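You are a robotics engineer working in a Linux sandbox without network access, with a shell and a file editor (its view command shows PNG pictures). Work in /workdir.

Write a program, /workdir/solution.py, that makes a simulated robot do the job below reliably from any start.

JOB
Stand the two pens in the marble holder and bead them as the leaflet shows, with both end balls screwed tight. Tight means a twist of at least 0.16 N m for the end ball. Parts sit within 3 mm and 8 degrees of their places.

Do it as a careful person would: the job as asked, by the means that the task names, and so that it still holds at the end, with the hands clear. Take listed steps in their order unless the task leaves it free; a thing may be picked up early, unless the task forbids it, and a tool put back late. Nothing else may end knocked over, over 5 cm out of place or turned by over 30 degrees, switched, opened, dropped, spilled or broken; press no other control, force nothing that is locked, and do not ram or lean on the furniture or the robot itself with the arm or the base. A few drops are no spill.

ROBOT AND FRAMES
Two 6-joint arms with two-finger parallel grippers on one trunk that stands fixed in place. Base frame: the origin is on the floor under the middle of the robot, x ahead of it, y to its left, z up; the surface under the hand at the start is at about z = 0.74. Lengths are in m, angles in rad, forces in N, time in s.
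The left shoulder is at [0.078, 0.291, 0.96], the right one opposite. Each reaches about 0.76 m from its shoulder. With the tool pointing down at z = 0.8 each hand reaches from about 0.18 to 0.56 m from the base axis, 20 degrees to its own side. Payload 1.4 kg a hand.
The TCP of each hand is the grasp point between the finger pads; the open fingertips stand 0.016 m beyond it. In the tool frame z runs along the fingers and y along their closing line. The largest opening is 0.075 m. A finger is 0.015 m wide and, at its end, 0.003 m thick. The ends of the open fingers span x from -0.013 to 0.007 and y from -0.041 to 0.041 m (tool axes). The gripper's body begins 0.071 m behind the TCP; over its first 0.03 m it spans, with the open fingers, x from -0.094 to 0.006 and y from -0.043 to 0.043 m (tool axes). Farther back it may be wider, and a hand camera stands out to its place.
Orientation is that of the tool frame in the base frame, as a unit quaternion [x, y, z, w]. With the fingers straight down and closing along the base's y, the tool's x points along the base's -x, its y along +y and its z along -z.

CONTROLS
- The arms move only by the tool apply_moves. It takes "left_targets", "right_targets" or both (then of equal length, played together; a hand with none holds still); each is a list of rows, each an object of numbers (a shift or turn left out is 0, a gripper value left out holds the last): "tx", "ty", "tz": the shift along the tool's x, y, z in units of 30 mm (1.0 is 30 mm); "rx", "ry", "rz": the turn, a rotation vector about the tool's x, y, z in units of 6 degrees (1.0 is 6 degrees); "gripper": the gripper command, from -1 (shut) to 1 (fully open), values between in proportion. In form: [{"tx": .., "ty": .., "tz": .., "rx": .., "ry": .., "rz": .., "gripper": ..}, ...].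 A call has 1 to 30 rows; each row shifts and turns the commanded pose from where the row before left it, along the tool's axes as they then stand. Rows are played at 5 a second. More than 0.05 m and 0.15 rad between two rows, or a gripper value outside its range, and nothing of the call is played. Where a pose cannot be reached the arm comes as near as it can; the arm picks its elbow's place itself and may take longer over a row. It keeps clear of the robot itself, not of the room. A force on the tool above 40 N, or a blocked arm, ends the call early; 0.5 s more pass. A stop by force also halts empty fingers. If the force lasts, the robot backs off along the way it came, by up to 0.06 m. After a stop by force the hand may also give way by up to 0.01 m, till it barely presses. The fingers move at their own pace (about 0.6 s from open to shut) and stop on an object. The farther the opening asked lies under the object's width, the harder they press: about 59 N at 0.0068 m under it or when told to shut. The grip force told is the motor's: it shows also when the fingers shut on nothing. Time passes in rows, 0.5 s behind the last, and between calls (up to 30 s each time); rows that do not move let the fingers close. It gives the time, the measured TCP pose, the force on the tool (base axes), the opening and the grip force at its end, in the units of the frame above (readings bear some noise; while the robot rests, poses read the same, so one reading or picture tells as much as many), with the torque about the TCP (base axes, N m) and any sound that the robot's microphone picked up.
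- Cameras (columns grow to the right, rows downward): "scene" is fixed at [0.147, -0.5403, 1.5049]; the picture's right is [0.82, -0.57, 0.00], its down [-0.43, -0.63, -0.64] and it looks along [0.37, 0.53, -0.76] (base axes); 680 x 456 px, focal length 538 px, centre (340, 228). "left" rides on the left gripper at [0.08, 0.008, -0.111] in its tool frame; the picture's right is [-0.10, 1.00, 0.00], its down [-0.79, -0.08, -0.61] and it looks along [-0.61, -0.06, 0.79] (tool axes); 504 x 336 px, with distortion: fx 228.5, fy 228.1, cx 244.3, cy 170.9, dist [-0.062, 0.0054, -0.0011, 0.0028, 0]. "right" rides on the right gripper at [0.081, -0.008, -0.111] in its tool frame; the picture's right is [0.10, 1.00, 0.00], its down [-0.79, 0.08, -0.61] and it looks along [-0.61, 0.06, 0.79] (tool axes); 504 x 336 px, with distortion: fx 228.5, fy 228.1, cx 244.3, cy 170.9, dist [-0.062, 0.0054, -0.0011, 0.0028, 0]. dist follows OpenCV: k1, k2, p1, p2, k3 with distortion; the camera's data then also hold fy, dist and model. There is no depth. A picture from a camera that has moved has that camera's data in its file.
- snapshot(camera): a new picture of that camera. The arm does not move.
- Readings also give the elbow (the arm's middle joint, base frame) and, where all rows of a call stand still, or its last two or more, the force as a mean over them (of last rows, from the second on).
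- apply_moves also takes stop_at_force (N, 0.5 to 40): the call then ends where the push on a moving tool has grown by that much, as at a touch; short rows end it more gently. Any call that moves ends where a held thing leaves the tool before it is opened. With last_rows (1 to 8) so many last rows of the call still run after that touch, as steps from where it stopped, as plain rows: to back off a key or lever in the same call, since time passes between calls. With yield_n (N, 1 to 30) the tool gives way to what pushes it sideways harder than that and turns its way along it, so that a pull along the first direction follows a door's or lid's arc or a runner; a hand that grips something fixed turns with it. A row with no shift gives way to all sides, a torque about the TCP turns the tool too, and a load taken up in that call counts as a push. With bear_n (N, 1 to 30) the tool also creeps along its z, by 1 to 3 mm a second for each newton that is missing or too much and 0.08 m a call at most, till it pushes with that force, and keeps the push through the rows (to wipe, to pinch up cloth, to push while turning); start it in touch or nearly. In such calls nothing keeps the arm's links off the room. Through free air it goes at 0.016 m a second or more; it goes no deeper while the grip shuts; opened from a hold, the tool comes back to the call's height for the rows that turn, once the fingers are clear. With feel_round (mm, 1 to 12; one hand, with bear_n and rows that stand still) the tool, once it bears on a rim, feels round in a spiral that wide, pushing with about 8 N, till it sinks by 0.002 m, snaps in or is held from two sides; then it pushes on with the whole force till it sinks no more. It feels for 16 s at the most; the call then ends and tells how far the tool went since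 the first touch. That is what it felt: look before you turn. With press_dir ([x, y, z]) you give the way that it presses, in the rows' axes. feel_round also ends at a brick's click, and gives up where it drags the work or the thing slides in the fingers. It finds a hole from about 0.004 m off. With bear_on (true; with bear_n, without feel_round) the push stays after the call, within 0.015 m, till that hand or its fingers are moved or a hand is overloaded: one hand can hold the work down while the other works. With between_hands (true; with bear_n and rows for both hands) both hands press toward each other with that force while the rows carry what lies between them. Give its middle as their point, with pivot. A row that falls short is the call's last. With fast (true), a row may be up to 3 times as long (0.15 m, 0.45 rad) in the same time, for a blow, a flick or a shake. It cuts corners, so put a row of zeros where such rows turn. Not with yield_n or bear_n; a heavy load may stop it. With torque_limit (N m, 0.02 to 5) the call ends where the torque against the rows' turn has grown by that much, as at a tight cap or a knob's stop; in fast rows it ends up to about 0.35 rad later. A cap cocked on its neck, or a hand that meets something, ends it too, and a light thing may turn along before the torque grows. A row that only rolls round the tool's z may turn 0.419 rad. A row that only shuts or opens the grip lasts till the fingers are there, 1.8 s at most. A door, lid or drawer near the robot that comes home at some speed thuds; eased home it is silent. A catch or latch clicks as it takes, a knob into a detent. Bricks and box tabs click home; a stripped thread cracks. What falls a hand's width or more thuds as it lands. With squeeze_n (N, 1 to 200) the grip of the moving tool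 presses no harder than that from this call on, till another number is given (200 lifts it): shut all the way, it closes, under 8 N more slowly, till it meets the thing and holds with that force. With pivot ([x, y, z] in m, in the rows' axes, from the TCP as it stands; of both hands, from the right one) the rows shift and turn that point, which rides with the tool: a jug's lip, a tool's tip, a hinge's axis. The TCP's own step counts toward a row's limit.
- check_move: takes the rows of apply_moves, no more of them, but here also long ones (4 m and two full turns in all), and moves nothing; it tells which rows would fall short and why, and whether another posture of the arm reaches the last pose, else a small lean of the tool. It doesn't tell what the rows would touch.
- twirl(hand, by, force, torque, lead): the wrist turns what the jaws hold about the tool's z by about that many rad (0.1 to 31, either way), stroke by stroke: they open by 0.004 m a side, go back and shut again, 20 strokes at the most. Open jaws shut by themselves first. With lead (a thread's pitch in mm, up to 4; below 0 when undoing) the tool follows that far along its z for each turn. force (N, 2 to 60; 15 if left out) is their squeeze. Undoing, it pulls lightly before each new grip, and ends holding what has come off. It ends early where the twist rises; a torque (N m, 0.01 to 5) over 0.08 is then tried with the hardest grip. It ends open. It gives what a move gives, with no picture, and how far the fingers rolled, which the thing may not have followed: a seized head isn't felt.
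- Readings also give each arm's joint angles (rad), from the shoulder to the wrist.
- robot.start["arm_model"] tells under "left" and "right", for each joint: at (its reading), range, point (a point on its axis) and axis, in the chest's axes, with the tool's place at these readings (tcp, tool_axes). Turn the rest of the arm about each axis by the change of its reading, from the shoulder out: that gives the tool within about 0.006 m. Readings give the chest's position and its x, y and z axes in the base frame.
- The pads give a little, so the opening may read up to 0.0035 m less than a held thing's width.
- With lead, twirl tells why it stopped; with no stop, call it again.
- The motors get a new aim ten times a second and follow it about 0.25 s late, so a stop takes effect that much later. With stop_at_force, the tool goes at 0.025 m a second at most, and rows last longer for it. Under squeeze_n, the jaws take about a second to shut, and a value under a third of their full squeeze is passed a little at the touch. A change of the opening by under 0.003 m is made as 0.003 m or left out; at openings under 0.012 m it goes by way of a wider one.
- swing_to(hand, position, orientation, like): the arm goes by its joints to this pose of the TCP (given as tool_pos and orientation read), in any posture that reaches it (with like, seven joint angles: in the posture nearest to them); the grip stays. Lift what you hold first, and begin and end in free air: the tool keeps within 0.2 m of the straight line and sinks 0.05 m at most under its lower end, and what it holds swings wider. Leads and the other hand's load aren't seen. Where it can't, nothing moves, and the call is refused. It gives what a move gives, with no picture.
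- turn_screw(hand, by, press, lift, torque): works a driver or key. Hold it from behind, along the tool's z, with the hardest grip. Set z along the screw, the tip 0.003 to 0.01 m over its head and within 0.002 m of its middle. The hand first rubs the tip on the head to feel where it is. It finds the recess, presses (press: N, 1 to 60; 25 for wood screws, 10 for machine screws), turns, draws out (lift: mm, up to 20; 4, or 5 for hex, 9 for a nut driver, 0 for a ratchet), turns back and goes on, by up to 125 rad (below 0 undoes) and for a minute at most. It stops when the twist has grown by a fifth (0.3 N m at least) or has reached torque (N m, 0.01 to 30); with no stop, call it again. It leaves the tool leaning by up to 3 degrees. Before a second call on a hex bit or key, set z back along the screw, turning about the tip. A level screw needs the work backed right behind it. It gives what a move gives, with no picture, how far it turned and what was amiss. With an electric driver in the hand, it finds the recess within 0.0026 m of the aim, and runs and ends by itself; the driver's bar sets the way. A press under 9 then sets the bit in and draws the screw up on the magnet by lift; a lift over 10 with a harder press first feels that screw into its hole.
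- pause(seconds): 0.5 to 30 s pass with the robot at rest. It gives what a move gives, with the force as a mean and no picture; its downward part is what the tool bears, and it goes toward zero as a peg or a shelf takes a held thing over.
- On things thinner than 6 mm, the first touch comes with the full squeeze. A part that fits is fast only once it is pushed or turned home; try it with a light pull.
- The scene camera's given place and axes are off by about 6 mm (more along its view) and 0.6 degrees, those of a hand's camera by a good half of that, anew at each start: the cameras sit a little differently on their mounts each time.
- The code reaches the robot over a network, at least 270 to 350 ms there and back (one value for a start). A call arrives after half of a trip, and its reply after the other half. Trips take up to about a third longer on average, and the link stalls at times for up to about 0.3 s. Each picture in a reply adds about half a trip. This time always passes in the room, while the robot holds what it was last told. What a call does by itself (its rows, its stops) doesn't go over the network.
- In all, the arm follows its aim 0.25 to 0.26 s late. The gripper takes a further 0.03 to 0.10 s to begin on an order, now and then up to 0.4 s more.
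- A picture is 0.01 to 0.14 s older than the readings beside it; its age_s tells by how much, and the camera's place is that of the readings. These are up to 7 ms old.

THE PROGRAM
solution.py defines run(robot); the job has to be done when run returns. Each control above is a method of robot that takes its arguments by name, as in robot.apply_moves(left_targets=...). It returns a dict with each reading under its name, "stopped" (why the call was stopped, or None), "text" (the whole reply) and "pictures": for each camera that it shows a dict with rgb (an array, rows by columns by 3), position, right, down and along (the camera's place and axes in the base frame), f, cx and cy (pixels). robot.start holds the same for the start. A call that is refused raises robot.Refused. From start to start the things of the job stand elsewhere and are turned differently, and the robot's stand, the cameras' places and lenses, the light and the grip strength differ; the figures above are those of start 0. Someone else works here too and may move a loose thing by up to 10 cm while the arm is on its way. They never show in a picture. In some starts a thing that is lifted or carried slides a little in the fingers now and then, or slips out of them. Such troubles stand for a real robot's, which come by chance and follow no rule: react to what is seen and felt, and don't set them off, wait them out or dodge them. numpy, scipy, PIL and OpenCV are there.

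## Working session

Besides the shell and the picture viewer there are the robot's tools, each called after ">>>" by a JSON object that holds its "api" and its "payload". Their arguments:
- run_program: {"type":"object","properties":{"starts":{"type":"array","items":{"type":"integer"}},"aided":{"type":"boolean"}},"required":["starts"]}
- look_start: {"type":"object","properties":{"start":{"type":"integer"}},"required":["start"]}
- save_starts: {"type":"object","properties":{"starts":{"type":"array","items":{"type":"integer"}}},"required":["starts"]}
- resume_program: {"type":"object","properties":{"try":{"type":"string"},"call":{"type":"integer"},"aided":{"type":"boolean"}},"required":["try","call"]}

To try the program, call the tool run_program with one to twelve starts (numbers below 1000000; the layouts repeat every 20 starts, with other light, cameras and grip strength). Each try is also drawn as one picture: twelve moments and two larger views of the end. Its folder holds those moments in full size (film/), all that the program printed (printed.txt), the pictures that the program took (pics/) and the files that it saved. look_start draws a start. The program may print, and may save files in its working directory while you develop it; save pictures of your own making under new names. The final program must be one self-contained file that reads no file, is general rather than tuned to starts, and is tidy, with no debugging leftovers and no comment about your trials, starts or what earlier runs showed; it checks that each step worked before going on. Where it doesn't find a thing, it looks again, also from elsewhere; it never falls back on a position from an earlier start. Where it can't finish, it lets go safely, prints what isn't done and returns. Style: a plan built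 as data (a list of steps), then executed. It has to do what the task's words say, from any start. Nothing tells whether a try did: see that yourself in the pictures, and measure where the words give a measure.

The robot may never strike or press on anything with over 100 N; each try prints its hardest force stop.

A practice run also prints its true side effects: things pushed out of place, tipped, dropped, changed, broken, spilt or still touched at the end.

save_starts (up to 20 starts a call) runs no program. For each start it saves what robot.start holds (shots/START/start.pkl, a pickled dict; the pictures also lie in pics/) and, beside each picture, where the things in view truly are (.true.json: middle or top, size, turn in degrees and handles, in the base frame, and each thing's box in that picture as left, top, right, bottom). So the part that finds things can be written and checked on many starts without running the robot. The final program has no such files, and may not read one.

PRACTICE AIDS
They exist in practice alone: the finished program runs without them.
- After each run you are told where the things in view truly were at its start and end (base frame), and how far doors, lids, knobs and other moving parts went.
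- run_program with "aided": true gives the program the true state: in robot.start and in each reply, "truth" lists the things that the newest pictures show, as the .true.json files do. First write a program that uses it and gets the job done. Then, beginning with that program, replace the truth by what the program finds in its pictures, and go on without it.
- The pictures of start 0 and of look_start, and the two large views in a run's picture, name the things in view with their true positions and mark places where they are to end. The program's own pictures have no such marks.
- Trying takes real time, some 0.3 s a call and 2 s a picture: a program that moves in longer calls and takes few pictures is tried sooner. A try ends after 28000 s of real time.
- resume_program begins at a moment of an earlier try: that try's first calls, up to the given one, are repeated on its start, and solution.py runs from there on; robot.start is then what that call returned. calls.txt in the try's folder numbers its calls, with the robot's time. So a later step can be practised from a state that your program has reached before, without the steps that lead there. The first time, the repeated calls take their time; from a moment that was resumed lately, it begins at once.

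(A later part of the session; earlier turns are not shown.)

```bash
cd /workdir; cat src/p3_calib.py src/p4_scene.py
```

```text
# ----------------------------------------------------------------------------------------------
# Calibration
# ----------------------------------------------------------------------------------------------


@dataclass(eq=False)
class Mark:
    """A point of the scene that pictures are tied to, with where it is expected and how surely."""
    place: np.ndarray
    expected: np.ndarray
    spread: tuple
    sightings: list = field(default_factory=list)


class Calibration:
    """Fits the arms' errors and the places of the marks to everything that has been sighted."""

    def __init__(self, arms):
        self.arms = arms
        self.views = []
        self.marks = []
        self.size = 2 * len(ERROR_SPREAD)

    def sight(self, views, rays, points):
        """Arm.sight for rays from pictures of both arms."""
        miss, by_point = np.zeros((len(rays), 2)), np.zeros((len(rays), 2, 3))
        by_error = np.zeros((len(rays), 2, 2, len(ERROR_SPREAD)))
        for i, arm in enumerate(self.arms):
            own = np.array([view.arm is arm for view in views])
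            if own.any():
                miss[own], by_point[own], by_error[own, :, i] = arm.sight(
                    np.array([view.q for view in views])[own], rays[own], points[own])
        return miss, by_point, by_error.reshape(len(rays), 2, -1)

    def correct(self, matrix, slope):
        """One Gauss-Newton step. The first unknowns are the errors; the steps of the others are returned."""
        spread = np.tile(ERROR_SPREAD, 2)
        matrix[:self.size, :self.size] += np.diag(spread**-2)
        slope[:self.size] += np.concatenate([a.error - a.expected_error for a in self.arms]) / spread**2
        step = -np.linalg.solve(matrix, slope)
        for arm, part in zip(self.arms, np.split(step[:self.size], 2)):
            arm.error += part
        for view in self.views:
            view.place()
        return step[self.size:]

    def bootstrap(self, views):
        """Draw blobs of like tone from different pictures together, and make marks of them."""
        found = [(view, *blob) for view in views for blob in zip(*find_blobs(view))]
        owners, rays, tones, strengths = (np.array(column) for column in zip(*found))
        trust = np.minimum(strengths, 0.3)**2
        alike = (np.exp(-(norm((tones[:, None] - tones) * [1, 1, 0.5]) / 0.25)**2)
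                 * np.sqrt(np.outer(trust, trust)) / 0.09 * (owners[:, None] != owners))
        for radius in np.geomspace(0.035, 0.003, 25):
            ways = np.array([view.axes @ ray for view, ray in zip(owners, rays)])
            eyes = np.array([view.eye for view in owners])
            ground = eyes + ways * ((0.752 - eyes[:, 2]) / ways[:, 2])[:, None]
            _, by_point, by_error = self.sight(owners, rays, ground)
            moves = -np.linalg.solve(by_point[..., :2], by_error)
            pull = alike * np.exp(-0.5 * (norm(ground[:, None] - ground) / radius)**2)
            shared = pull / np.sqrt(np.outer(pull.sum(1) + 1, pull.sum(1) + 1))
            web = (np.diag(shared.sum(1)) - shared) / radius**2
            self.correct(sum(moves[:, k].T @ web @ moves[:, k] for k in (0, 1)),
                         sum(moves[:, k].T @ web @ ground[:, k] for k in (0, 1)))
        free = np.ones(len(ground), bool)
        for seed in np.argsort(-pull.sum(1)):
            group = np.flatnonzero(free & (alike[seed] > 0.03) & (norm(ground - ground[seed]) < 0.007))
            if free[seed] and len(group) >= 3:
                group = np.r_[seed, group]
                free[norm(ground - ground[seed]) < 0.012] = False
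                place = ground[group].mean(0)
                self.marks.append(Mark(place, place, (0.03, 0.03, 0.008),
                                       [(owners[i], rays[i], 1.0) for i in group[1:]]))
        return self.adjust(6)

    def adjust(self, rounds=2):
        """Bundle adjustment, robust to wrong sightings. Returns the median miss in pixels."""
        index, views, rays, spread = (np.array(column) for column in zip(*(
            (i, *sighting) for i, mark in enumerate(self.marks) for sighting in mark.sightings)))
        expected = np.array([mark.expected for mark in self.marks])
        firmness = np.ravel([mark.spread for mark in self.marks])**-2
        for _ in range(rounds):
            places = np.array([mark.place for mark in self.marks])
            miss, by_point, by_error = self.sight(views, rays, places[index])
            by_marks = np.zeros((len(rays), 2, len(places), 3))
            by_marks[np.arange(len(rays)), :, index] = by_point
            weight = 1 / np.hypot(spread * PIXEL, norm(miss) / 1.5)
            rows = np.dstack([by_error, by_marks.reshape(len(rays), 2, -1)]) * weight[:, None, None]
            rows = rows.reshape(2 * len(rays), -1)
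            matrix, slope = rows.T @ rows, rows.T @ (miss * weight[:, None]).ravel()
            matrix[self.size:, self.size:] += np.diag(firmness)
            slope[self.size:] += (places - expected).ravel() * firmness
            for mark, step in zip(self.marks, self.correct(matrix, slope).reshape(-1, 3)):
                mark.place = mark.place + step
        return np.median(norm(miss)) / PIXEL


# ----------------------------------------------------------------------------------------------
# The things on the table
# ----------------------------------------------------------------------------------------------

@dataclass
class Kind:
    """A kind of bead: its profile (height and radius in mm, about its middle) and its tone."""
    profile: list
    tone: tuple
    wanted: int
    mirrored: bool = True

    def __post_init__(self):
        self.profile = np.array(self.profile + [(-h, r) for h, r in self.profile] * self.mirrored) / 1000
        self.foot, self.width = -self.profile[:, 0].min(), 2 * self.profile[:, 1].max()
        self.height = np.ptp(self.profile[:, 0])


ROUND = [(8, 4.2), (6, 6.7), (3, 8.5), (0, 9)]
HEXAGON = [(8, 4.5), (0, 9.4)]
DISC = [(4, 6.5), (2, 8.1), (0, 8.5)]
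BALL = [(7.5 * np.sin(a), 7.5 * np.cos(a)) for a in degrees_from(-45, 90, 15)] + [(-10.5, 3.8)]
KINDS = {
    "pink round": Kind(ROUND, (0.28, 0.22, 0.01), 2),
    "white disc": Kind(DISC, (-0.10, 0.14, 0.17), 2),
    "green melon": Kind([(8, 4), (6, 7.2), (3, 9.3), (0, 9.8)], (-0.25, -0.16, -0.02), 1),
    "teal round": Kind(ROUND, (-0.81, 0.03, -0.14), 1),
    "yellow hexagon": Kind(HEXAGON, (0.07, -0.59, 0.01), 1),
    "brown barrel": Kind([(8, 6), (4, 7.5), (0, 8)], (0.34, -0.29, -0.26), 1),
    "orange hexagon": Kind(HEXAGON, (0.40, -0.39, -0.07), 1),
    "end ball": Kind(BALL, (0.19, -0.47, -0.17), 2, mirrored=False),
    "red hexagon": Kind(HEXAGON, (1.08, 0.19, -0.26), 1),
    "blue round": Kind(ROUND, (-0.34, 0.51, -0.17), 1),
    "black disc": Kind(DISC, (0.0, 0.10, -0.35), 1),
}
WHITE, GREY = ((-0.12, 0.16, 0.10), (0.09, 0.10, 0.10)), ((-0.12, 0.24, -0.10), (0.09, 0.12, 0.12))
PEN_TONES = {"gold": ((0.15, -0.55, -0.12), (0.14, 0.18, 0.25)),
             "purple": ((0.22, 0.52, -0.13), (0.2, 0.2, 0.25))}

HOLDER_HALF, HOLDER_TOP, HOLE_OFFSET, HOLE_RADIUS = (0.065, 0.03, 0.028), 0.796, 0.035, 0.006
BOARD_HALF, BOARD_TOP, PEG_SHOULDER, PEG_TOP = (0.115, 0.052, 0.005), 0.75, 0.755, 0.762
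PEGS = np.stack(grid([-0.09, -0.03, 0.03, 0.09], [-0.028, 0.028], [0.0]), -1)
LEAFLET_HALF, LEAFLET_LEAN = (0.004, 0.215, 0.15), np.radians(26.5)

# Along a pen, from its middle towards the rod's end.
PEN_TIP, CONE_END, COLLAR, ROD_END = -0.081, -0.067, 0.009, 0.081
BARREL_RADIUS, ROD_RADIUS = 0.0055, 0.0015
ON_REST, ON_TABLE, STANDING = 0.758, TABLE + BARREL_RADIUS, 0.827


@dataclass(eq=False)
class Bead:
    """A loose bead or end ball. Its axis runs through the hole; a ball's points away from the collar."""
    name: str
    mark: Mark
    axis: np.ndarray = field(default_factory=UP.copy)

    @property
    def kind(self):
        return KINDS[self.name]

    @property
    def middle(self):
        return self.mark.place

    def boxes(self):
        return [Box(self.middle, (0, 0, 0), radius=self.kind.width / 2)]


@dataclass(eq=False)
class Pen:
    """A pen. Its axis points to the rod's end; once it stands, it has a hole and takes beads."""
    name: str
    middle: np.ndarray
    axis: np.ndarray
    hole: int = None
    beads: list = field(default_factory=list)

    def at(self, along):
        return self.middle + along * self.axis

    def stack_top(self):
        return COLLAR + sum(KINDS[name].height for name in self.beads if name != "end ball")

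    def boxes(self):
        parts = [(PEN_TIP + 0.005, COLLAR - 0.003, BARREL_RADIUS), (COLLAR, ROD_END, 0.003)]
        parts += [(COLLAR + 0.008, self.stack_top() - 0.006, 0.0105)] * bool(self.beads)
        parts += [(ROD_END, ROD_END + 0.006, 0.009)] * ("end ball" in self.beads)
        return [Box(self.at((low + high) / 2), (0, 0, abs(high - low) / 2), frame_along(self.axis), radius)
                for low, high, radius in parts]

    def stations(self, first=PEN_TIP, last=ROD_END):
        """Where along the pen its outline can be seen, with the radius there."""
        along = np.arange(first + 0.002, last - 0.001, 0.002)
        radius = np.interp(along, [PEN_TIP, CONE_END, COLLAR, COLLAR + 0.0001],
                           [0.001, BARREL_RADIUS, BARREL_RADIUS, ROD_RADIUS])
        bare = (along < COLLAR - 0.001) | (along > self.stack_top() + 0.002)
        return along[bare], radius[bare]


def pen_outline(stations, middles, axes, eye):
    """Points and normals of a pen's outline, for one or many poses."""
    along, radius = (np.tile(values, 2)[:, None] for values in stations)
    side = unit(np.cross(axes, eye - middles))[..., None, :] * np.repeat([1, -1], len(along) // 2)[:, None]
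    return middles[..., None, :] + along * axes[..., None, :] + radius * side, side


def holder_outline(poses):
    """Points and normals of the edges of the holder's top, for poses given as x, y and yaw."""
    length, width = HOLDER_HALF[:2]
    points = [[x, y, 0] for y in (width, -width) for x in np.linspace(-0.9, 0.9, 14) * length]
    points += [[x, y, 0] for x in (length, -length) for y in np.linspace(-0.8, 0.8, 7) * width]
    normals = np.repeat([[0, 1, 0], [0, -1, 0], [1, 0, 0], [-1, 0, 0]], [14, 14, 7, 7], 0)
    points = np.vstack([points] + [HOLE_RADIUS * circle(12) + [x, 0, 0] for x in (HOLE_OFFSET, -HOLE_OFFSET)])
    normals = np.vstack([normals, circle(12), circle(12)])
    axes = np.swapaxes(turn(poses[..., 2:] * UP), -1, -2)
    return (poses * [1, 1, 0] + HOLDER_TOP * UP)[..., None, :] + points @ axes, normals @ axes


def fit_outline(views, outline, start, steps, screens=(), first=2):
    """The pose at which outline(poses, eye) fits the pictures best, and how well it does."""
    shown = [(view, view.shows(outline(np.array(start), view.eye)[0], screens)) for view in views]
    shown = [(view, seen) for view, seen in shown if seen.mean() > 0.2]
    if not shown:
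        return np.array(start), 0.0
    best = start
    for gap, scale, reach in ((2.0, 1.0, first), (1.0, 0.3, 2)):
        best, fit = climb(lambda poses: sum(edge_score(view, *outline(poses, view.eye), gap, seen)
                                            for view, seen in shown), best, np.multiply(steps, scale), 2, reach)
    return best, fit / sum(seen.mean() for _, seen in shown)


def tone_miss(tones, kind):
    """How unlike a kind these tones are, in standard deviations."""
    spread = np.r_[0.05 + 0.12 * np.abs(kind.tone[:2]), 0.06]
    return norm((tones - kind.tone) / spread)


class Scene:
    """What is where, as far as the pictures have shown it."""

    def __init__(self, calibration):
        self.calibration = calibration
        self.holder = self.leaflet = self.table_edge = None
        self.boards, self.fixtures, self.beads, self.pens = [], [], [], {}

    def holder_pose(self):
        return np.r_[self.holder.middle[:2], heading_of(self.holder.axes[:, 0])]

    def hole(self, side):
        return self.holder.middle + self.holder.axes @ [side * HOLE_OFFSET, 0, HOLDER_HALF[2]]

    def set_holder(self, pose):
        """Put the holder, and with it the pens that stand in it, at x, y and yaw."""
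        self.holder = Box(np.r_[pose[:2], HOLDER_TOP - HOLDER_HALF[2]], HOLDER_HALF, turn(pose[2] * UP))
        for pen in self.pens.values():
            if pen.hole:
                pen.middle, pen.axis = self.hole(pen.hole) + (STANDING - HOLDER_TOP) * UP, UP.copy()

    def obstacles(self, *but):
        things = [thing for thing in self.beads + list(self.pens.values()) if thing not in but]
        return ([box for box in (self.holder, self.leaflet) if box] + self.boards + self.fixtures
                + [box for thing in things for box in thing.boxes()])

    def screens(self, *but):
        """The boxes that may hide something lying on the table."""
        return [box for box in (self.holder, self.leaflet) if box] + [
            box for pen in self.pens.values() if pen.hole and pen not in but for box in pen.boxes()]

    def floor_at(self, point):
        """The height on which a bead at this place rests."""
        for board in self.boards:
            local = (point - board.middle) @ board.axes * [1, 1, 0]
            if (np.abs(local) < BOARD_HALF).all():
                return PEG_SHOULDER if norm(PEGS - local).min() < 0.008 else BOARD_TOP
        return TABLE

    def find_holder(self, views, area=WORK_AREA):
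        points = area_grid(HOLDER_TOP, area)
        template = frame_template(*HOLDER_HALF[:2], 0.005) + [(1, 0, 0, *HOLDER_HALF[:2])] + [
            (-0.5, x, 0, 0.004, 0.004) for x in (HOLE_OFFSET, -HOLE_OFFSET)]
        yaws = degrees_from(-90, 85, 5) + (self.holder_pose()[2] if self.holder else 0)
        place, yaw, score = best_match(likeness(tone_map(views, points), *WHITE), points, template, yaws)
        pose, fit = fit_outline(views, lambda poses, eye: holder_outline(poses), np.r_[place[:2], yaw],
                                [0.002, 0.002, 0.03])
        note("holder", pose, score, fit)
        if score < 0.5 or fit < 0.25:
            return False
        self.set_holder(pose)
        return True

    def find_furnishing(self, views):
        """The leaflet, the boards, the table's edge and the other kit: what is only to be avoided."""
        points = area_grid(BOARD_TOP)
        tones = tone_map(views, points, self.screens())
        template = [(1, 0.012, 0, 0.012, 0.21), (-1, -0.012, 0, 0.012, 0.21),
                    (-0.3, 0.01, 0.235, 0.01, 0.015), (-0.3, 0.01, -0.235, 0.01, 0.015)]
        foot, yaw, score = best_match(likeness(tones, *WHITE), points, template, degrees_from(-45, 45, 1.5))
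        if score > 0.25:
            axes = turn(yaw * UP) @ turn([0, LEAFLET_LEAN, 0])
            self.leaflet = Box(foot + axes @ [0.004, 0, LEAFLET_HALF[2] - 0.011], LEAFLET_HALF, axes)
        grey = likeness(tones, *GREY)
        for _ in range(2):
            place, yaw, score = best_match(grey, points, frame_template(*BOARD_HALF[:2], 0.005),
                                           degrees_from(-90, 88, 2))
            note("board", place, score)
            if score > 0.2:
                board = Box(place - BOARD_HALF[2] * UP, BOARD_HALF, turn(yaw * UP))
                grey[board.distance(points) < 0.005] = 0
                self.boards.append(board)
                self.fixtures += [Box(peg, (0, 0, PEG_TOP - BOARD_TOP - 0.004), radius=0.004)
                                  for peg in place + PEGS @ board.axes.T]
        wood = np.uint8((norm(tones[..., :2]) < 0.08) & tones.any(-1))
        count, labels, sizes, _ = cv2.connectedComponentsWithStats(
            cv2.morphologyEx(wood, cv2.MORPH_OPEN, np.ones((5, 5), np.uint8)))
        top = np.isin(labels, 1 + np.flatnonzero(sizes[1:, cv2.CC_STAT_AREA] > 1500))
        self.table_edge = cv2.convexHull(np.float32(points[top][:, :2]))
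        self.unexplained = points[(norm(tones[..., :2]) > 0.16)]

    def on_table(self, point):
        """How far inside the table's edge a point lies."""
        return cv2.pointPolygonTest(self.table_edge, point[:2].tolist(), True)

    def find_pen(self, name, views, area=WORK_AREA):
        """Look for a pen that lies on the rest or on the table."""
        template = [(1, 0, 0, 0.032, 0.004), (-0.5, 0, 0.012, 0.032, 0.003), (-0.5, 0, -0.012, 0.032, 0.003)]
        pen, fits = Pen(name, None, None), []
        for height in (ON_REST, ON_TABLE):
            points = area_grid(height, area)
            evidence = likeness(tone_map(views, points, self.screens()), *PEN_TONES[name])
            place, yaw, score = best_match(evidence, points, template, degrees_from(0, 175, 5))
            for way in (yaw, yaw + np.pi) if score > 0.15 else ():
                pen.middle, pen.axis = place + 0.033 * level(way), level(way)
                fits.append((self.fit_pen(pen, views, 0.005), pen.middle, pen.axis))
        note(name, [f[0] for f in fits])
        fit, pen.middle, pen.axis = max(fits, key=lambda fit: fit[0], default=(0, None, None))
        if fit < 0.25:
            return False
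        self.pens[name] = pen
        return True

    def fit_pen(self, pen, views, step):
        """Fit a lying pen's place and heading to the pictures, and tell how well they fit."""
        start, yaw, stations = pen.middle, heading_of(pen.axis), pen.stations()
        axes = turn(yaw * UP)

        def pose_of(changes):
            return start + (changes * [1, 1, 0]) @ axes.T, level(yaw + changes[..., 2])

        change, fit = fit_outline(views, lambda changes, eye: pen_outline(stations, *pose_of(changes), eye),
                                  np.zeros(3), [step, 0.0015, 0.025], self.screens(), 3)
        pen.middle, pen.axis = pose_of(change)
        return fit

    def find_beads(self, views, names, area=WORK_AREA):
        """Look for beads of these kinds, apart from those already known."""
        taken = [box for thing in self.beads + list(self.pens.values()) for box in thing.boxes()]
        blobs = []
        for height in (TABLE + 0.0085, BOARD_TOP + 0.01):
            blobs += [blob for blob in zip(*shared_blobs(views, area_grid(height, area), self.screens()))
                      if min((box.distance(blob[0]) for box in taken), default=1) > 0.004]
        blobs.sort(key=lambda blob: -blob[2])
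        blobs = [blob for i, blob in enumerate(blobs) if self.on_table(blob[0]) > -0.01
                 and all(norm((blob[0] - other[0])[:2]) > 0.014 for other in blobs[:i])]
        places, tones, strengths = (np.reshape([blob[k] for blob in blobs], shape)
                                    for k, shape in enumerate([(-1, 3), (-1, 3), -1]))
        usual = np.array([0.33 * norm(np.array(KINDS[name].tone)) for name in names])[:, None]
        cost = np.array([tone_miss(tones, KINDS[name])**2 for name in names]).reshape(len(names), -1)
        cost = cost + 3 * np.maximum(np.log(usual / strengths), 0)**2
        note("beads", [(name, np.sort(row)[:3].round(1).tolist()) for name, row in zip(names, cost)])
        for row, column in zip(*linear_sum_assignment(np.c_[cost, np.full((len(names),) * 2, 16)])):
            if column < len(blobs):
                self.add_bead(names[row], places[column])
                for view in views:
                    self.sight(view, self.beads[-1], 0.006)

    def add_bead(self, name, place):
        place = np.r_[place[:2], self.floor_at(place) + KINDS[name].foot]
        self.beads.append(Bead(name, Mark(place, place, (0.004, 0.004, 0.0008))))
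        self.calibration.marks.append(self.beads[-1].mark)
        return self.beads[-1]

    def sight(self, view, bead, search):
        """Measure a lying bead in a picture for the calibration. Gives a point on the ray, or None."""
        toward, distance = unit(view.eye - bead.middle), norm(view.eye - bead.middle)
        if toward[2] < 0.1 or distance > 0.55 or not view.shows(bead.middle):
            return None
        outline = solid_outline(bead.kind.profile, bead.axis, toward)
        screens = self.screens() + [other.boxes()[0] for other in self.beads
                                    if other is not bead and norm(other.middle - bead.middle) < 0.06
                                    and norm(view.eye - other.middle) < distance]
        seen = view.shows(bead.middle + 1.15 * outline[0], screens)
        if seen.mean() < 0.7:
            return None
        found, fit = measure(view, bead.middle, outline, search, seen / seen.mean())
        share = tint_share(view, found + 0.6 * outline[0][seen], bead.kind)
        if fit < 0.25 or share < 0.5:
            return None
        bead.mark.sightings.append((view, view.ray_to(found), 0.4))
        return found


def tint_share(view, points, kind):
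    """The share of these points that have a kind's tint, in light or in shade."""
    tints, tint = pick_pixels(view.sharp, view.project(points))[..., :2], np.array(kind.tone[:2])
    along = np.clip(tints @ tint / (tint @ tint), 0.55, 1.8)[..., None] * tint
    return (norm(tints - along) < 0.1 + 0.25 * norm(along)).mean(-1)


def note(*words):
    pass
```

```bash
cd /workdir; cat dev/build.py dev/sv.py dev/t14.py dev/devlog.py dev/survey0.py; cat solution.py
```

```text
import glob
def source(): return ''.join(open(f).read() for f in sorted(glob.glob('/workdir/src/p*.py')))
def module():
    import sys,importlib
    s=source(); p='/workdir/dev/prog.py'
    try: same=open(p).read()==s
    except OSError: same=False
    if not same: open(p,'w').write(s)
    return importlib.import_module('prog')
import sys; sys.path[:0]=['/workdir/dev']
import build; build.module()
from prog import *
from devlog import records
from mont import mont
import glob,os,pickle,time
np.set_printoptions(precision=2,suppress=True,linewidth=170)
RUNS=sorted((os.path.basename(d) for d in glob.glob('/workdir/runs/029*')+glob.glob('/workdir/runs/030*')))
NAMES=['holder','gold','pink','white','melon','white','pink','purple','teal','yellow','barrel','orange','ball','ball']
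def load(run):
    V=[]; T={}
    for n,k,r in records(run):
        if n=='start': A={c:Arm(c,r) for c in('left','right')}
        if n=='apply_moves':
            for a in A.values(): a.read(r)
        if n=='snapshot': a=A[k['camera']]; p=r['pictures'][a.name]; a.note_mount(p); V.append(View(a,A['left' if a.name=='right' else 'right'],p)); V[-1].pic=p
        for t in r.get('truth',[]): T[(t['name'],*np.round(t['centre'],2))]=t
    for v in V: v.place()
    return list(A.values()),V,list(T.values())
def boot(run,frompic=False):
    A,V,T=load(run); C=Calibration(A); C.views=V
    if frompic:
        for v in V:
            p=v.pic; L=np.stack([p[k] for k in('right','down','along')],-1); m,Lm=v.arm.mount_read; ax=Rotation.from_matrix(L@Lm.T).as_matrix(); v.q=v.arm.solve(p['position']-ax@m,ax)[0]
    for a in A:
        vs=[v for v in V if v.arm is a]; a.error[LENS_SHIFT]=a.expected_error[LENS_SHIFT]=fit_mount(vs); [v.place() for v in vs]; a.table_tone=table_tone(vs)
    e=C.bootstrap(V)
    return A,V,T,C,e
def beads(T): return [t for t in T if t['name'].endswith(('bead','ball')) and t['centre'][1]>-.42]
def align(P,X):
    "planar rigid map of estimates P onto truth X"
    R=np.eye(2); t=np.zeros(2)
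    for th in(.04,.02,.008,.005):
        Q=P[:,:2]@R.T+t; D=norm(Q[:,None]-X[:,:2]); j=D.argmin(0); ok=D.min(0)<th
        if ok.sum()<3: break
        a=P[j[ok],:2]; b=X[ok,:2]; H=(a-a.mean(0)).T@(b-b.mean(0)); an=np.arctan2(H[0,1]-H[1,0],H[0,0]+H[1,1]); R=turn([0,0,an])[:2,:2]; t=b.mean(0)-R@a.mean(0)
    R3=turn([0,0,np.arctan2(R[1,0],R[0,0])]); return R3,np.r_[t,0]
def label(run,T):
    "kind names for truth things, by the order in the start's truth list"
    import json
    lay=int(run.split('start')[1])%20; best=[]
    for n,k,r in records(run):
        tr=r.get('truth',[])
        if len(tr)>=14 and [t['name'].split()[0] for t in tr[:14]]=='marble beadable round disc melon disc round beadable round hexagon barrel hexagon end end'.split(): best=tr[:14]; break
    for t in T:
        t['kind']=t['name']
        if t['name']=='spare bead': t['kind']='black' if t['size'][2]<.012 else 'red' if t['size'][0]>.019 else 'blue'
        for nm,b in zip(NAMES,best):
            if norm(np.array(t['centre'])-b['centre'])<.004: t['kind']=nm
    return bool(best)
from sv import *
import prog
def wrap(a,p): return (a+p/2)%p-p/2
SH={'pink':'pink round','white':'white disc','melon':'green melon','teal':'teal round','yellow':'yellow hexagon','barrel':'brown barrel','orange':'orange hexagon','ball':'end ball','red':'red hexagon','blue':'blue round','black':'black disc'}
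def full(run,frompic=False):
    A,V,T,C,e=boot(run,frompic); label(run,T); S=Scene(C)
    S.find_holder(V); S.find_furnishing(V); S.find_pen('gold',V); S.find_pen('purple',V); C.marks=[]
    S.find_beads(V,[n for n,k in KINDS.items() for _ in range(k.wanted)]); e=C.adjust(4)
    for b in S.beads:
        b.mark.sightings=[]
        for v in V: S.sight(v,b,.003)
    e=C.adjust(3); S.find_holder(V); [S.fit_pen(p,V,.002) for p in S.pens.values()]
    return A,V,T,C,S,e
if __name__=='__main__':
  for run in RUNS[int(sys.argv[1])::2]:
    N=[]; prog.note=lambda *w:N.append(w); t0=time.time()
    A,V,T,C,S,e=full(run,len(sys.argv)>2); B=[b for b in beads(T)]; X=np.array([b['centre'] for b in B])-[[0,0,-.0015*(b['kind']=='ball')] for b in B]; P=np.array([b.middle for b in S.beads]); R,t=align(P,X); Q=P@R.T+t
    D=norm(Q[:,None]-X); d=(Q-X[D.argmin(1)])*1e3; ok=D.min(1)<.007
    wrong=[(b.name,q.round(3)) for b,q,j,o in zip(S.beads,Q,D.argmin(1),ok) if (not o and b.name not in('black disc','red hexagon','blue round')) or o and SH[B[j]['kind']]!=b.name]
    def cmp(p,y,k,per):
        x=[x for x in T if x['kind']==k][0]; return '(%.1f %.1f) %.1f'%(*((R@p+t-x['centre'])[:2]*1e3),wrap(np.degrees(y+np.arctan2(R[1,0],R[0,0]))-x['yaw']-90*(k!='holder'),per))
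    print(run[-2:],'px %.2f'%e,len(S.beads),sum(len(b.mark.sightings) for b in S.beads),'rms %.1f'%np.sqrt((d[ok,:2]**2).sum(1).mean()),'z %.1f'%d[ok,2].std(),wrong,[b['kind'] for b,dd in zip(B,D.min(0)) if dd>.007],'H',cmp(S.holder.middle,S.holder_pose()[2],'holder',180),'%.2f %.2f'%N[0][2:],*[k[0]+cmp(p.middle,heading_of(p.axis),k,180)+' %d'%np.degrees(heading_of(p.axis)) for k,p in S.pens.items()],np.array(N[3][1]),'b%.2f'%N[2][2],'t%.0f'%(time.time()-t0))
import pickle,os
class Logged:
    "records every call for offline replay"
    def __init__(s,robot):
        s._r=robot; s.start=robot.start; s.Refused=robot.Refused; s._f=open('log.pk','wb'); s.n=0; s.last=robot.start; s._put(('start',{},robot.start))
    def _put(s,x): pickle.dump(x,s._f); s._f.flush()
    def __getattr__(s,name):
        def f(**k):
            s.n+=1
            try: r=getattr(s._r,name)(**k)
            except s._r.Refused as e: s._put((name,k,str(e))); raise
            s._put((name,k,r))
            if 'truth' in r: s.truth=r['truth']
            return r
        return f
def records(run):
    with open(f'/workdir/runs/{run}/log.pk','rb') as f:
        while True:
            try: yield pickle.load(f)
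            except (EOFError,pickle.UnpicklingError): return
import sys; sys.path[:0]=['/workdir/dev','/workdir/src']
from p1_core import *
from devlog import Logged
SURVEY=[(0.39,0.29,0.95,5,22,0),(0.39, 0.32, 0.94, -70, 20, -5), (0.42, 0.08, 0.93, -105, 0, 15), (0.38, -0.04, 0.93, -45, 10, 0), (0.38, -0.02, 0.95, 0, 25, -5), (0.21, -0.07, 0.92, 10, 5, 5), (0.23, 0.13, 0.98, 10, 25, -5), (0.35, 0.12, 0.92, 55, -10, -20), (0.28, 0.07, 0.92, 5, 35, -20), (0.3, 0.28, 0.92, -45, -10, 25)]
def run(robot):
    robot=Logged(robot); m=Motion(robot)
    def q(arm,x,y,z,h,p,r):
        q,s=arm.joints_for(np.array([x,-arm.side*y,z]),attitude(*np.radians([-arm.side*h,p,-arm.side*r])))
        assert s>0.05,(x,y,z,s); return q
    keep=[Box(np.array([.5,0,.74]),(.35,.6,.12))]
    for arm in m.arms[::-1]: m.travel(arm,q(arm,.27,.40,1.05,10,30,0),keep)
    for arm in m.arms:
        for v in SURVEY:
            g=q(arm,*v); m.travel(arm,g,keep); robot.snapshot(camera=arm.name)
        m.travel(arm,q(arm,.27,.40,1.05,10,30,0),keep)
import sys; sys.path.insert(0,'/workdir/dev')
from survey0 import run
```

View /workdir/start0/pics/000_scene.png

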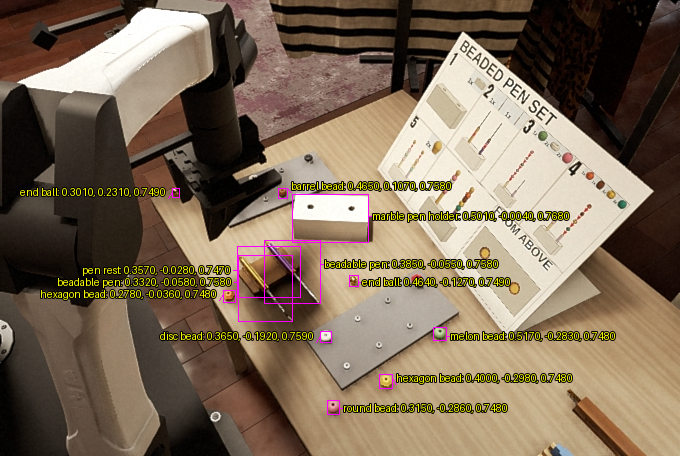

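```bash
cd /workdir; ls runs; ls runs/029_start40 | head -20; ls runs/029_start40/pics | head -30; cat dev/probe2.py | head -150; cat dev/mont.py; ls shots/0; cat shots/0/pics/*scene.true.json | head -c 3000
```

```text
002_start0
003_start0
004_start0
004_start14
004_start7
005_start0
006_start0
007_start15
008_start15
009_start15
010_start15
011_start15
012_start15
013_start15
014_start15
015_start15
016_start15
017_start15
018_start15
019_start15
020_start15
021_start15
022_start15
023_start15
024_start15
025_start14
026_start16
026_start6
027_start6
028_start20
028_start21
028_start22
028_start23
029_start40
029_start41
029_start42
029_start43
029_start44
029_start45
029_start46
029_start47
029_start48
029_start49
030_start50
030_start51
030_start52
030_start53
030_start54
030_start55
030_start56
030_start57
030_start58
030_start59
calls.txt
film
film.png
log.pk
pics
printed.txt
solution.py
000_left.json
000_left.png
000_right.json
000_right.png
000_scene.json
000_scene.png
005_left.json
005_left.png
007_left.json
007_left.png
010_left.json
010_left.png
012_left.json
012_left.png
015_left.json
015_left.png
017_left.json
017_left.png
020_left.json
020_left.png
022_left.json
022_left.png
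025_left.json
025_left.png
027_left.json
027_left.png
031_right.json
031_right.png
034_right.json
034_right.png
import sys,time,re; sys.path.insert(0,'/workdir/dev')
from xb import *
import aik
Z=np.array([0,0,1.])
def run(robot):
    b=Bot(robot); seed=int(abs(robot.start['left_tool_pos'][0])*1e5+abs(robot.start['right_tool_pos'][1])*1e4); rng=np.random.default_rng(seed); out=[]
    def goj(h,p,R):
        q,m=aik.ik(h,p,R); q0=b.q(h); n=int(np.abs(q-q0).max()/0.07)+1; rows=[]; a=b.kin[h].fk(q0)
        for i in range(1,n+1):
            c=b.kin[h].fk(q0+(q-q0)*i/n); rows+=b.rows(*a,*c,0.045,0.14); a=c
        for j in range(0,len(rows),30): b.call('apply_moves',**{h+'_targets':rows[j:j+30]})
    def row(p0,R0,p,R): return dict(zip(['tx','ty','tz','rx','ry','rz'],map(float,np.r_[R0.T@(p-p0)/0.03,logR(R0.T@R)/np.radians(6)])))
    def probe(h,g,A,B,R):
        S=[(A+(B-A)*i/29,R) for i in range(30)]; a=b.pose(h); rows=[]
        for c in S: rows.append(row(*a,*c)); a=c
        try: t=robot.check_move(**{h+'_targets':rows})['text']
        except robot.Refused as e: t='REF '+str(e)
        out.append(dict(h=h,qg=b.q(g),A=A,B=B,R=R,t=t,w=[b.last[k+'_gripper_width'] for k in(h,g)]))
    park=lambda h:goj(h,np.array([0.27,0.40*(1 if h=='left' else -1),1.05]),ori(10 if h=='left' else -10,30))
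    park('left'); park('right')

    h,g='right','left'; b.grip(h,0.028); goj(h,np.array([.3,-.1,.9]),ori(40,0))
    for z in(.756,.79,.83,.87):
      for y in (-.05,):
        for yaw,pitch,roll in [(a,p,0) for a in(0,30,60,90,120,150) for p in(-30,-15,0,15,30)]+[(90,0,15),(90,0,30),(90,0,-15),(90,0,-30)]:
            R=ori(yaw,pitch,roll); A=np.array([.27,y,z]); B=np.array([.125,y,z])
            if z>.76 and yaw not in(0,90,150): continue
            probe(h,g,A,B,R)
    for yaw,pitch in((0,0),(0,-15),(90,0),(0,30),(150,0)):
        for x in(.1,.15): probe(h,g,np.array([x,-.05,.97]),np.array([x,-.05,.825]),ori(yaw,pitch))
    pickle.dump(out,open('probe.pkl','wb'))
    import re
    for d in out:
        m=re.search(r'row (\d+): ([^;]*);',d['t']); d['s']=(np.round(d['A']+(d['B']-d['A'])*(int(m[1])-1.5)/29,3),m[2][-9:]) if m else None
    pickle.dump(out,open('probe.pkl','wb'))
import sys,cv2,numpy as np,glob,os
def mont(ims,cols,out,scale=1,labels=None):
    ims=[cv2.resize(i,None,fx=scale,fy=scale,interpolation=cv2.INTER_CUBIC) if scale!=1 else i.copy() for i in ims]
    H=max(i.shape[0] for i in ims);W=max(i.shape[1] for i in ims)
    rows=(len(ims)+cols-1)//cols
    M=np.zeros((rows*H,cols*W,3),np.uint8)
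    for k,i in enumerate(ims):
        if labels: cv2.putText(i,str(labels[k]),(3,13),0,0.45,(0,255,0),1)
        M[k//cols*H:k//cols*H+i.shape[0],k%cols*W:k%cols*W+i.shape[1]]=i
    cv2.imwrite(out,M)
if __name__=='__main__':
    fs=sys.argv[4:]
    mont([cv2.imread(f) for f in fs],int(sys.argv[2]),sys.argv[1],float(sys.argv[3]),[os.path.basename(f) for f in fs])
pics
start.pkl
{"time_s": 0.0, "things": [{"name": "marble pen holder", "centre": [0.501, -0.004, 0.768], "size": [0.13, 0.06, 0.056], "yaw": 142.0, "tilt": 0, "foot_top_z": [0.74, 0.796], "box": [292, 194, 368, 242]}, {"name": "beadable pen", "centre": [0.332, -0.058, 0.758], "size": [0.011, 0.011, 0.162], "yaw": -176.0, "tilt": 90, "foot_top_z": [0.751, 0.764], "box": [238, 255, 292, 321]}, {"name": "round bead", "centre": [0.315, -0.286, 0.748], "size": [0.018, 0.018, 0.016], "yaw": -178.0, "tilt": 0, "foot_top_z": [0.74, 0.756], "box": [327, 400, 339, 414]}, {"name": "disc bead", "centre": [0.437, 0.17, 0.759], "size": [0.017, 0.017, 0.008], "yaw": -95.0, "tilt": 0, "foot_top_z": [0.755, 0.763]}, {"name": "melon bead", "centre": [0.517, -0.283, 0.748], "size": [0.02, 0.02, 0.016], "yaw": -86.0, "tilt": 0, "foot_top_z": [0.74, 0.756], "box": [433, 327, 446, 340]}, {"name": "disc bead", "centre": [0.365, -0.192, 0.759], "size": [0.017, 0.017, 0.008], "yaw": -90.0, "tilt": 0, "foot_top_z": [0.755, 0.763], "box": [320, 331, 331, 342]}, {"name": "round bead", "centre": [0.452, 0.245, 0.748], "size": [0.018, 0.018, 0.016], "yaw": 104.0, "tilt": 0, "foot_top_z": [0.74, 0.756]}, {"name": "beadable pen", "centre": [0.385, -0.055, 0.758], "size": [0.011, 0.011, 0.162], "yaw": 4.0, "tilt": 90, "foot_top_z": [0.751, 0.764], "box": [264, 240, 320, 303]}, {"name": "round bead", "centre": [0.337, 0.236, 0.748], "size": [0.018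, 0.018, 0.016], "yaw": -97.0, "tilt": 0, "foot_top_z": [0.74, 0.756]}, {"name": "hexagon bead", "centre": [0.4, -0.298, 0.748], "size": [0.02, 0.02, 0.016], "yaw": -143.0, "tilt": 0, "foot_top_z": [0.74, 0.756], "box": [379, 374, 392, 388]}, {"name": "barrel bead", "centre": [0.465, 0.107, 0.758], "size": [0.016, 0.016, 0.016], "yaw": 9.0, "tilt": 0, "foot_top_z": [0.75, 0.766], "box": [278, 188, 287, 198]}, {"name": "hexagon bead", "centre": [0.278, -0.036, 0.748], "size": [0.02, 0.02, 0.016], "yaw": -119.0, "tilt": 0, "foot_top_z": [0.74, 0.756], "box": [223, 290, 235, 302]}, {"name": "end ball", "centre": [0.301, 0.231, 0.749], "size": [0.015, 0.015, 0.018], "yaw": 146.0, "tilt": 0, "foot_top_z": [0.74, 0.758], "box": [172, 188, 179, 197]}, {"name": "end ball", "centre": [0.464, -0.127, 0.749], "size": [0.015, 0.015, 0.018], "yaw": -136.0, "tilt": 0, "foot_top_z": [0.74, 0.758], "box": [349, 275, 358, 286]}, {"name": "pen rest", "centre": [0.357, -0.028, 0.747], "size": [0.056, 0.09, 0.015], "yaw": -87.0, "tilt": 0, "foot_top_z": [0.74, 0.755], "box": [237, 246, 300, 297]}, {"name": "spare bead", "centre": [0.373, 0.119, 0.763], "size": [0.018, 0.018, 0.016], "yaw": -95.0, "tilt": 0, "foot_top_z": [0.755, 0.771]}]}
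```

```bash
cd /workdir; for r in 007_start15 010_start15 014_start15 023_start15 024_start15; do echo "=== $r"; wc -l runs/$r/solution.py; done; cat runs/007_start15/solution.py | head -80; echo ======; cat runs/024_start15/solution.py | head -100
```

```text
=== 007_start15
18 runs/007_start15/solution.py
=== 010_start15
22 runs/010_start15/solution.py
=== 014_start15
18 runs/014_start15/solution.py
=== 023_start15
21 runs/023_start15/solution.py
=== 024_start15
18 runs/024_start15/solution.py
import sys; sys.path.insert(0,'/workdir/dev')
from lib import *
def run(robot):
    b=Bot(robot)
    rng=np.random.default_rng(int(robot.start['left_tool_pos'][0]*1e4))
    try:
        b.snap('scene')
        for h,o,sg in [('right','left',-1),('left','right',1)]:
            b.move(o,[0.25,-sg*0.42,1.0],ori(0),fix=0)
            n=0
            while n<16:
                p=np.array([rng.uniform(0.2,0.45),sg*rng.uniform(-0.05,0.32),rng.uniform(0.86,0.98)])
                R=ori(-sg*rng.uniform(-50,90),rng.uniform(-10,30),rng.uniform(-10,10))
                q,e=b.kin[h].ik(p,R,b.q(h))
                if e>1e-3 or np.any(q<b.kin[h].rng[:,0]+0.1) or np.any(q>b.kin[h].rng[:,1]-0.05): continue
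                n+=1
                b.move(h,p,R,fix=0); b.snap(h)
    finally: b.save()
======
import sys; sys.path.insert(0,'/workdir/dev')
from xb import *
Z=np.array([0,0,1.])
def run(robot):
    b=XBot(robot,15)
    b.call('pause',seconds=0.5)
    def st():
        T=b.last['truth']; return np.array(T[11]['centre'])*1e3,np.array(T[7]['centre'])*1e3,T[7]['tilt'],T[11]['tilt']
    try:
        h='left'; p0,R=b.true(h); print(p0,st())
        for off in (0,0.001,-0.001,0.0015,-0.0015,0.002,-0.002,0.003,-0.003):
            b.go(h,p0+R[:,0]*off,R,fix=0); b.go(h,p0+R[:,0]*off,R,fix=0)
            p,_=b.true(h); b.snap('right'); s0=st()
            r=b.call('apply_moves',left_targets=[{'tz':0.07}]*6); s1=st(); p1,_=b.true(h)
            print(off,'at',(R.T@(p-p0)*1e3).round(1),'->',(R.T@(p1-p0)*1e3).round(1),'F',r['left_wrist_force'],s0,s1)
            b.snap('right')
            b.go(h,p0+R[:,0]*off+Z*0.002,R,fix=0)
    finally: b.save()
```

```bash
cd /workdir; ls runs/014_start15/pics runs/018_start15/pics runs/023_start15/pics runs/024_start15/pics | grep png | tr '\n' ' '; python3 dev/mont.py tmp/m.png 4 0.75 $(ls runs/029_start46/pics/*.png | grep -v scene | grep -v 000_ | head -20)
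```

```text
088_left.png 090_left.png 092_left.png 097_left.png 100_right.png 182_left.png 195_right.png 197_right.png 199_right.png 200_left.png 085_left.png 087_left.png 089_left.png 096_left.png 099_right.png 100_right.png 104_right.png 106_right.png 111_right.png 113_right.png 118_right.png 120_right.png 125_right.png 127_right.png 131_right.png 134_right.png 138_right.png 140_right.png 145_right.png 147_right.png 151_right.png 154_right.png 158_right.png 160_right.png 
```

View /workdir/tmp/m.png

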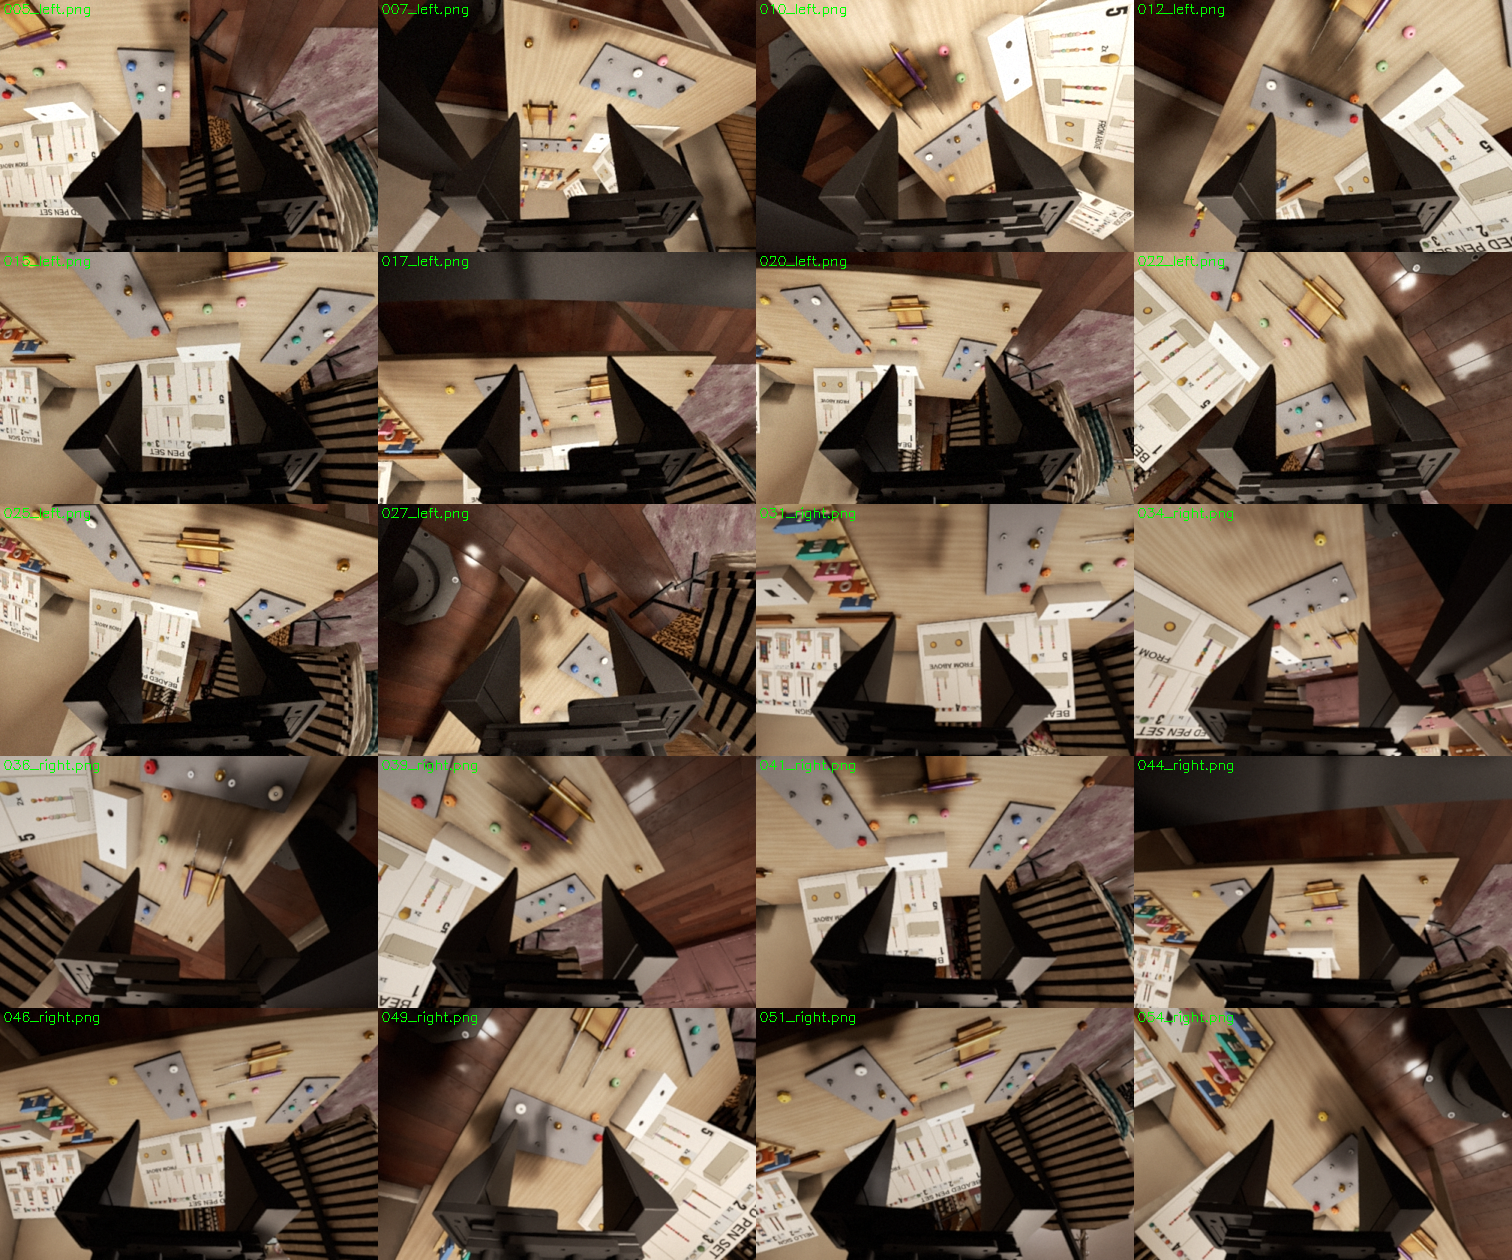

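```bash
cd /workdir; python3 dev/mont.py tmp/m2.png 3 1 runs/014_start15/pics/088_left.png runs/014_start15/pics/090_left.png runs/014_start15/pics/092_left.png runs/014_start15/pics/097_left.png runs/014_start15/pics/100_right.png runs/018_start15/pics/182_left.png runs/018_start15/pics/195_right.png runs/018_start15/pics/199_right.png runs/018_start15/pics/200_left.png runs/023_start15/pics/096_left.png runs/023_start15/pics/099_right.png runs/024_start15/pics/104_right.png
```

```text
(no output)
```

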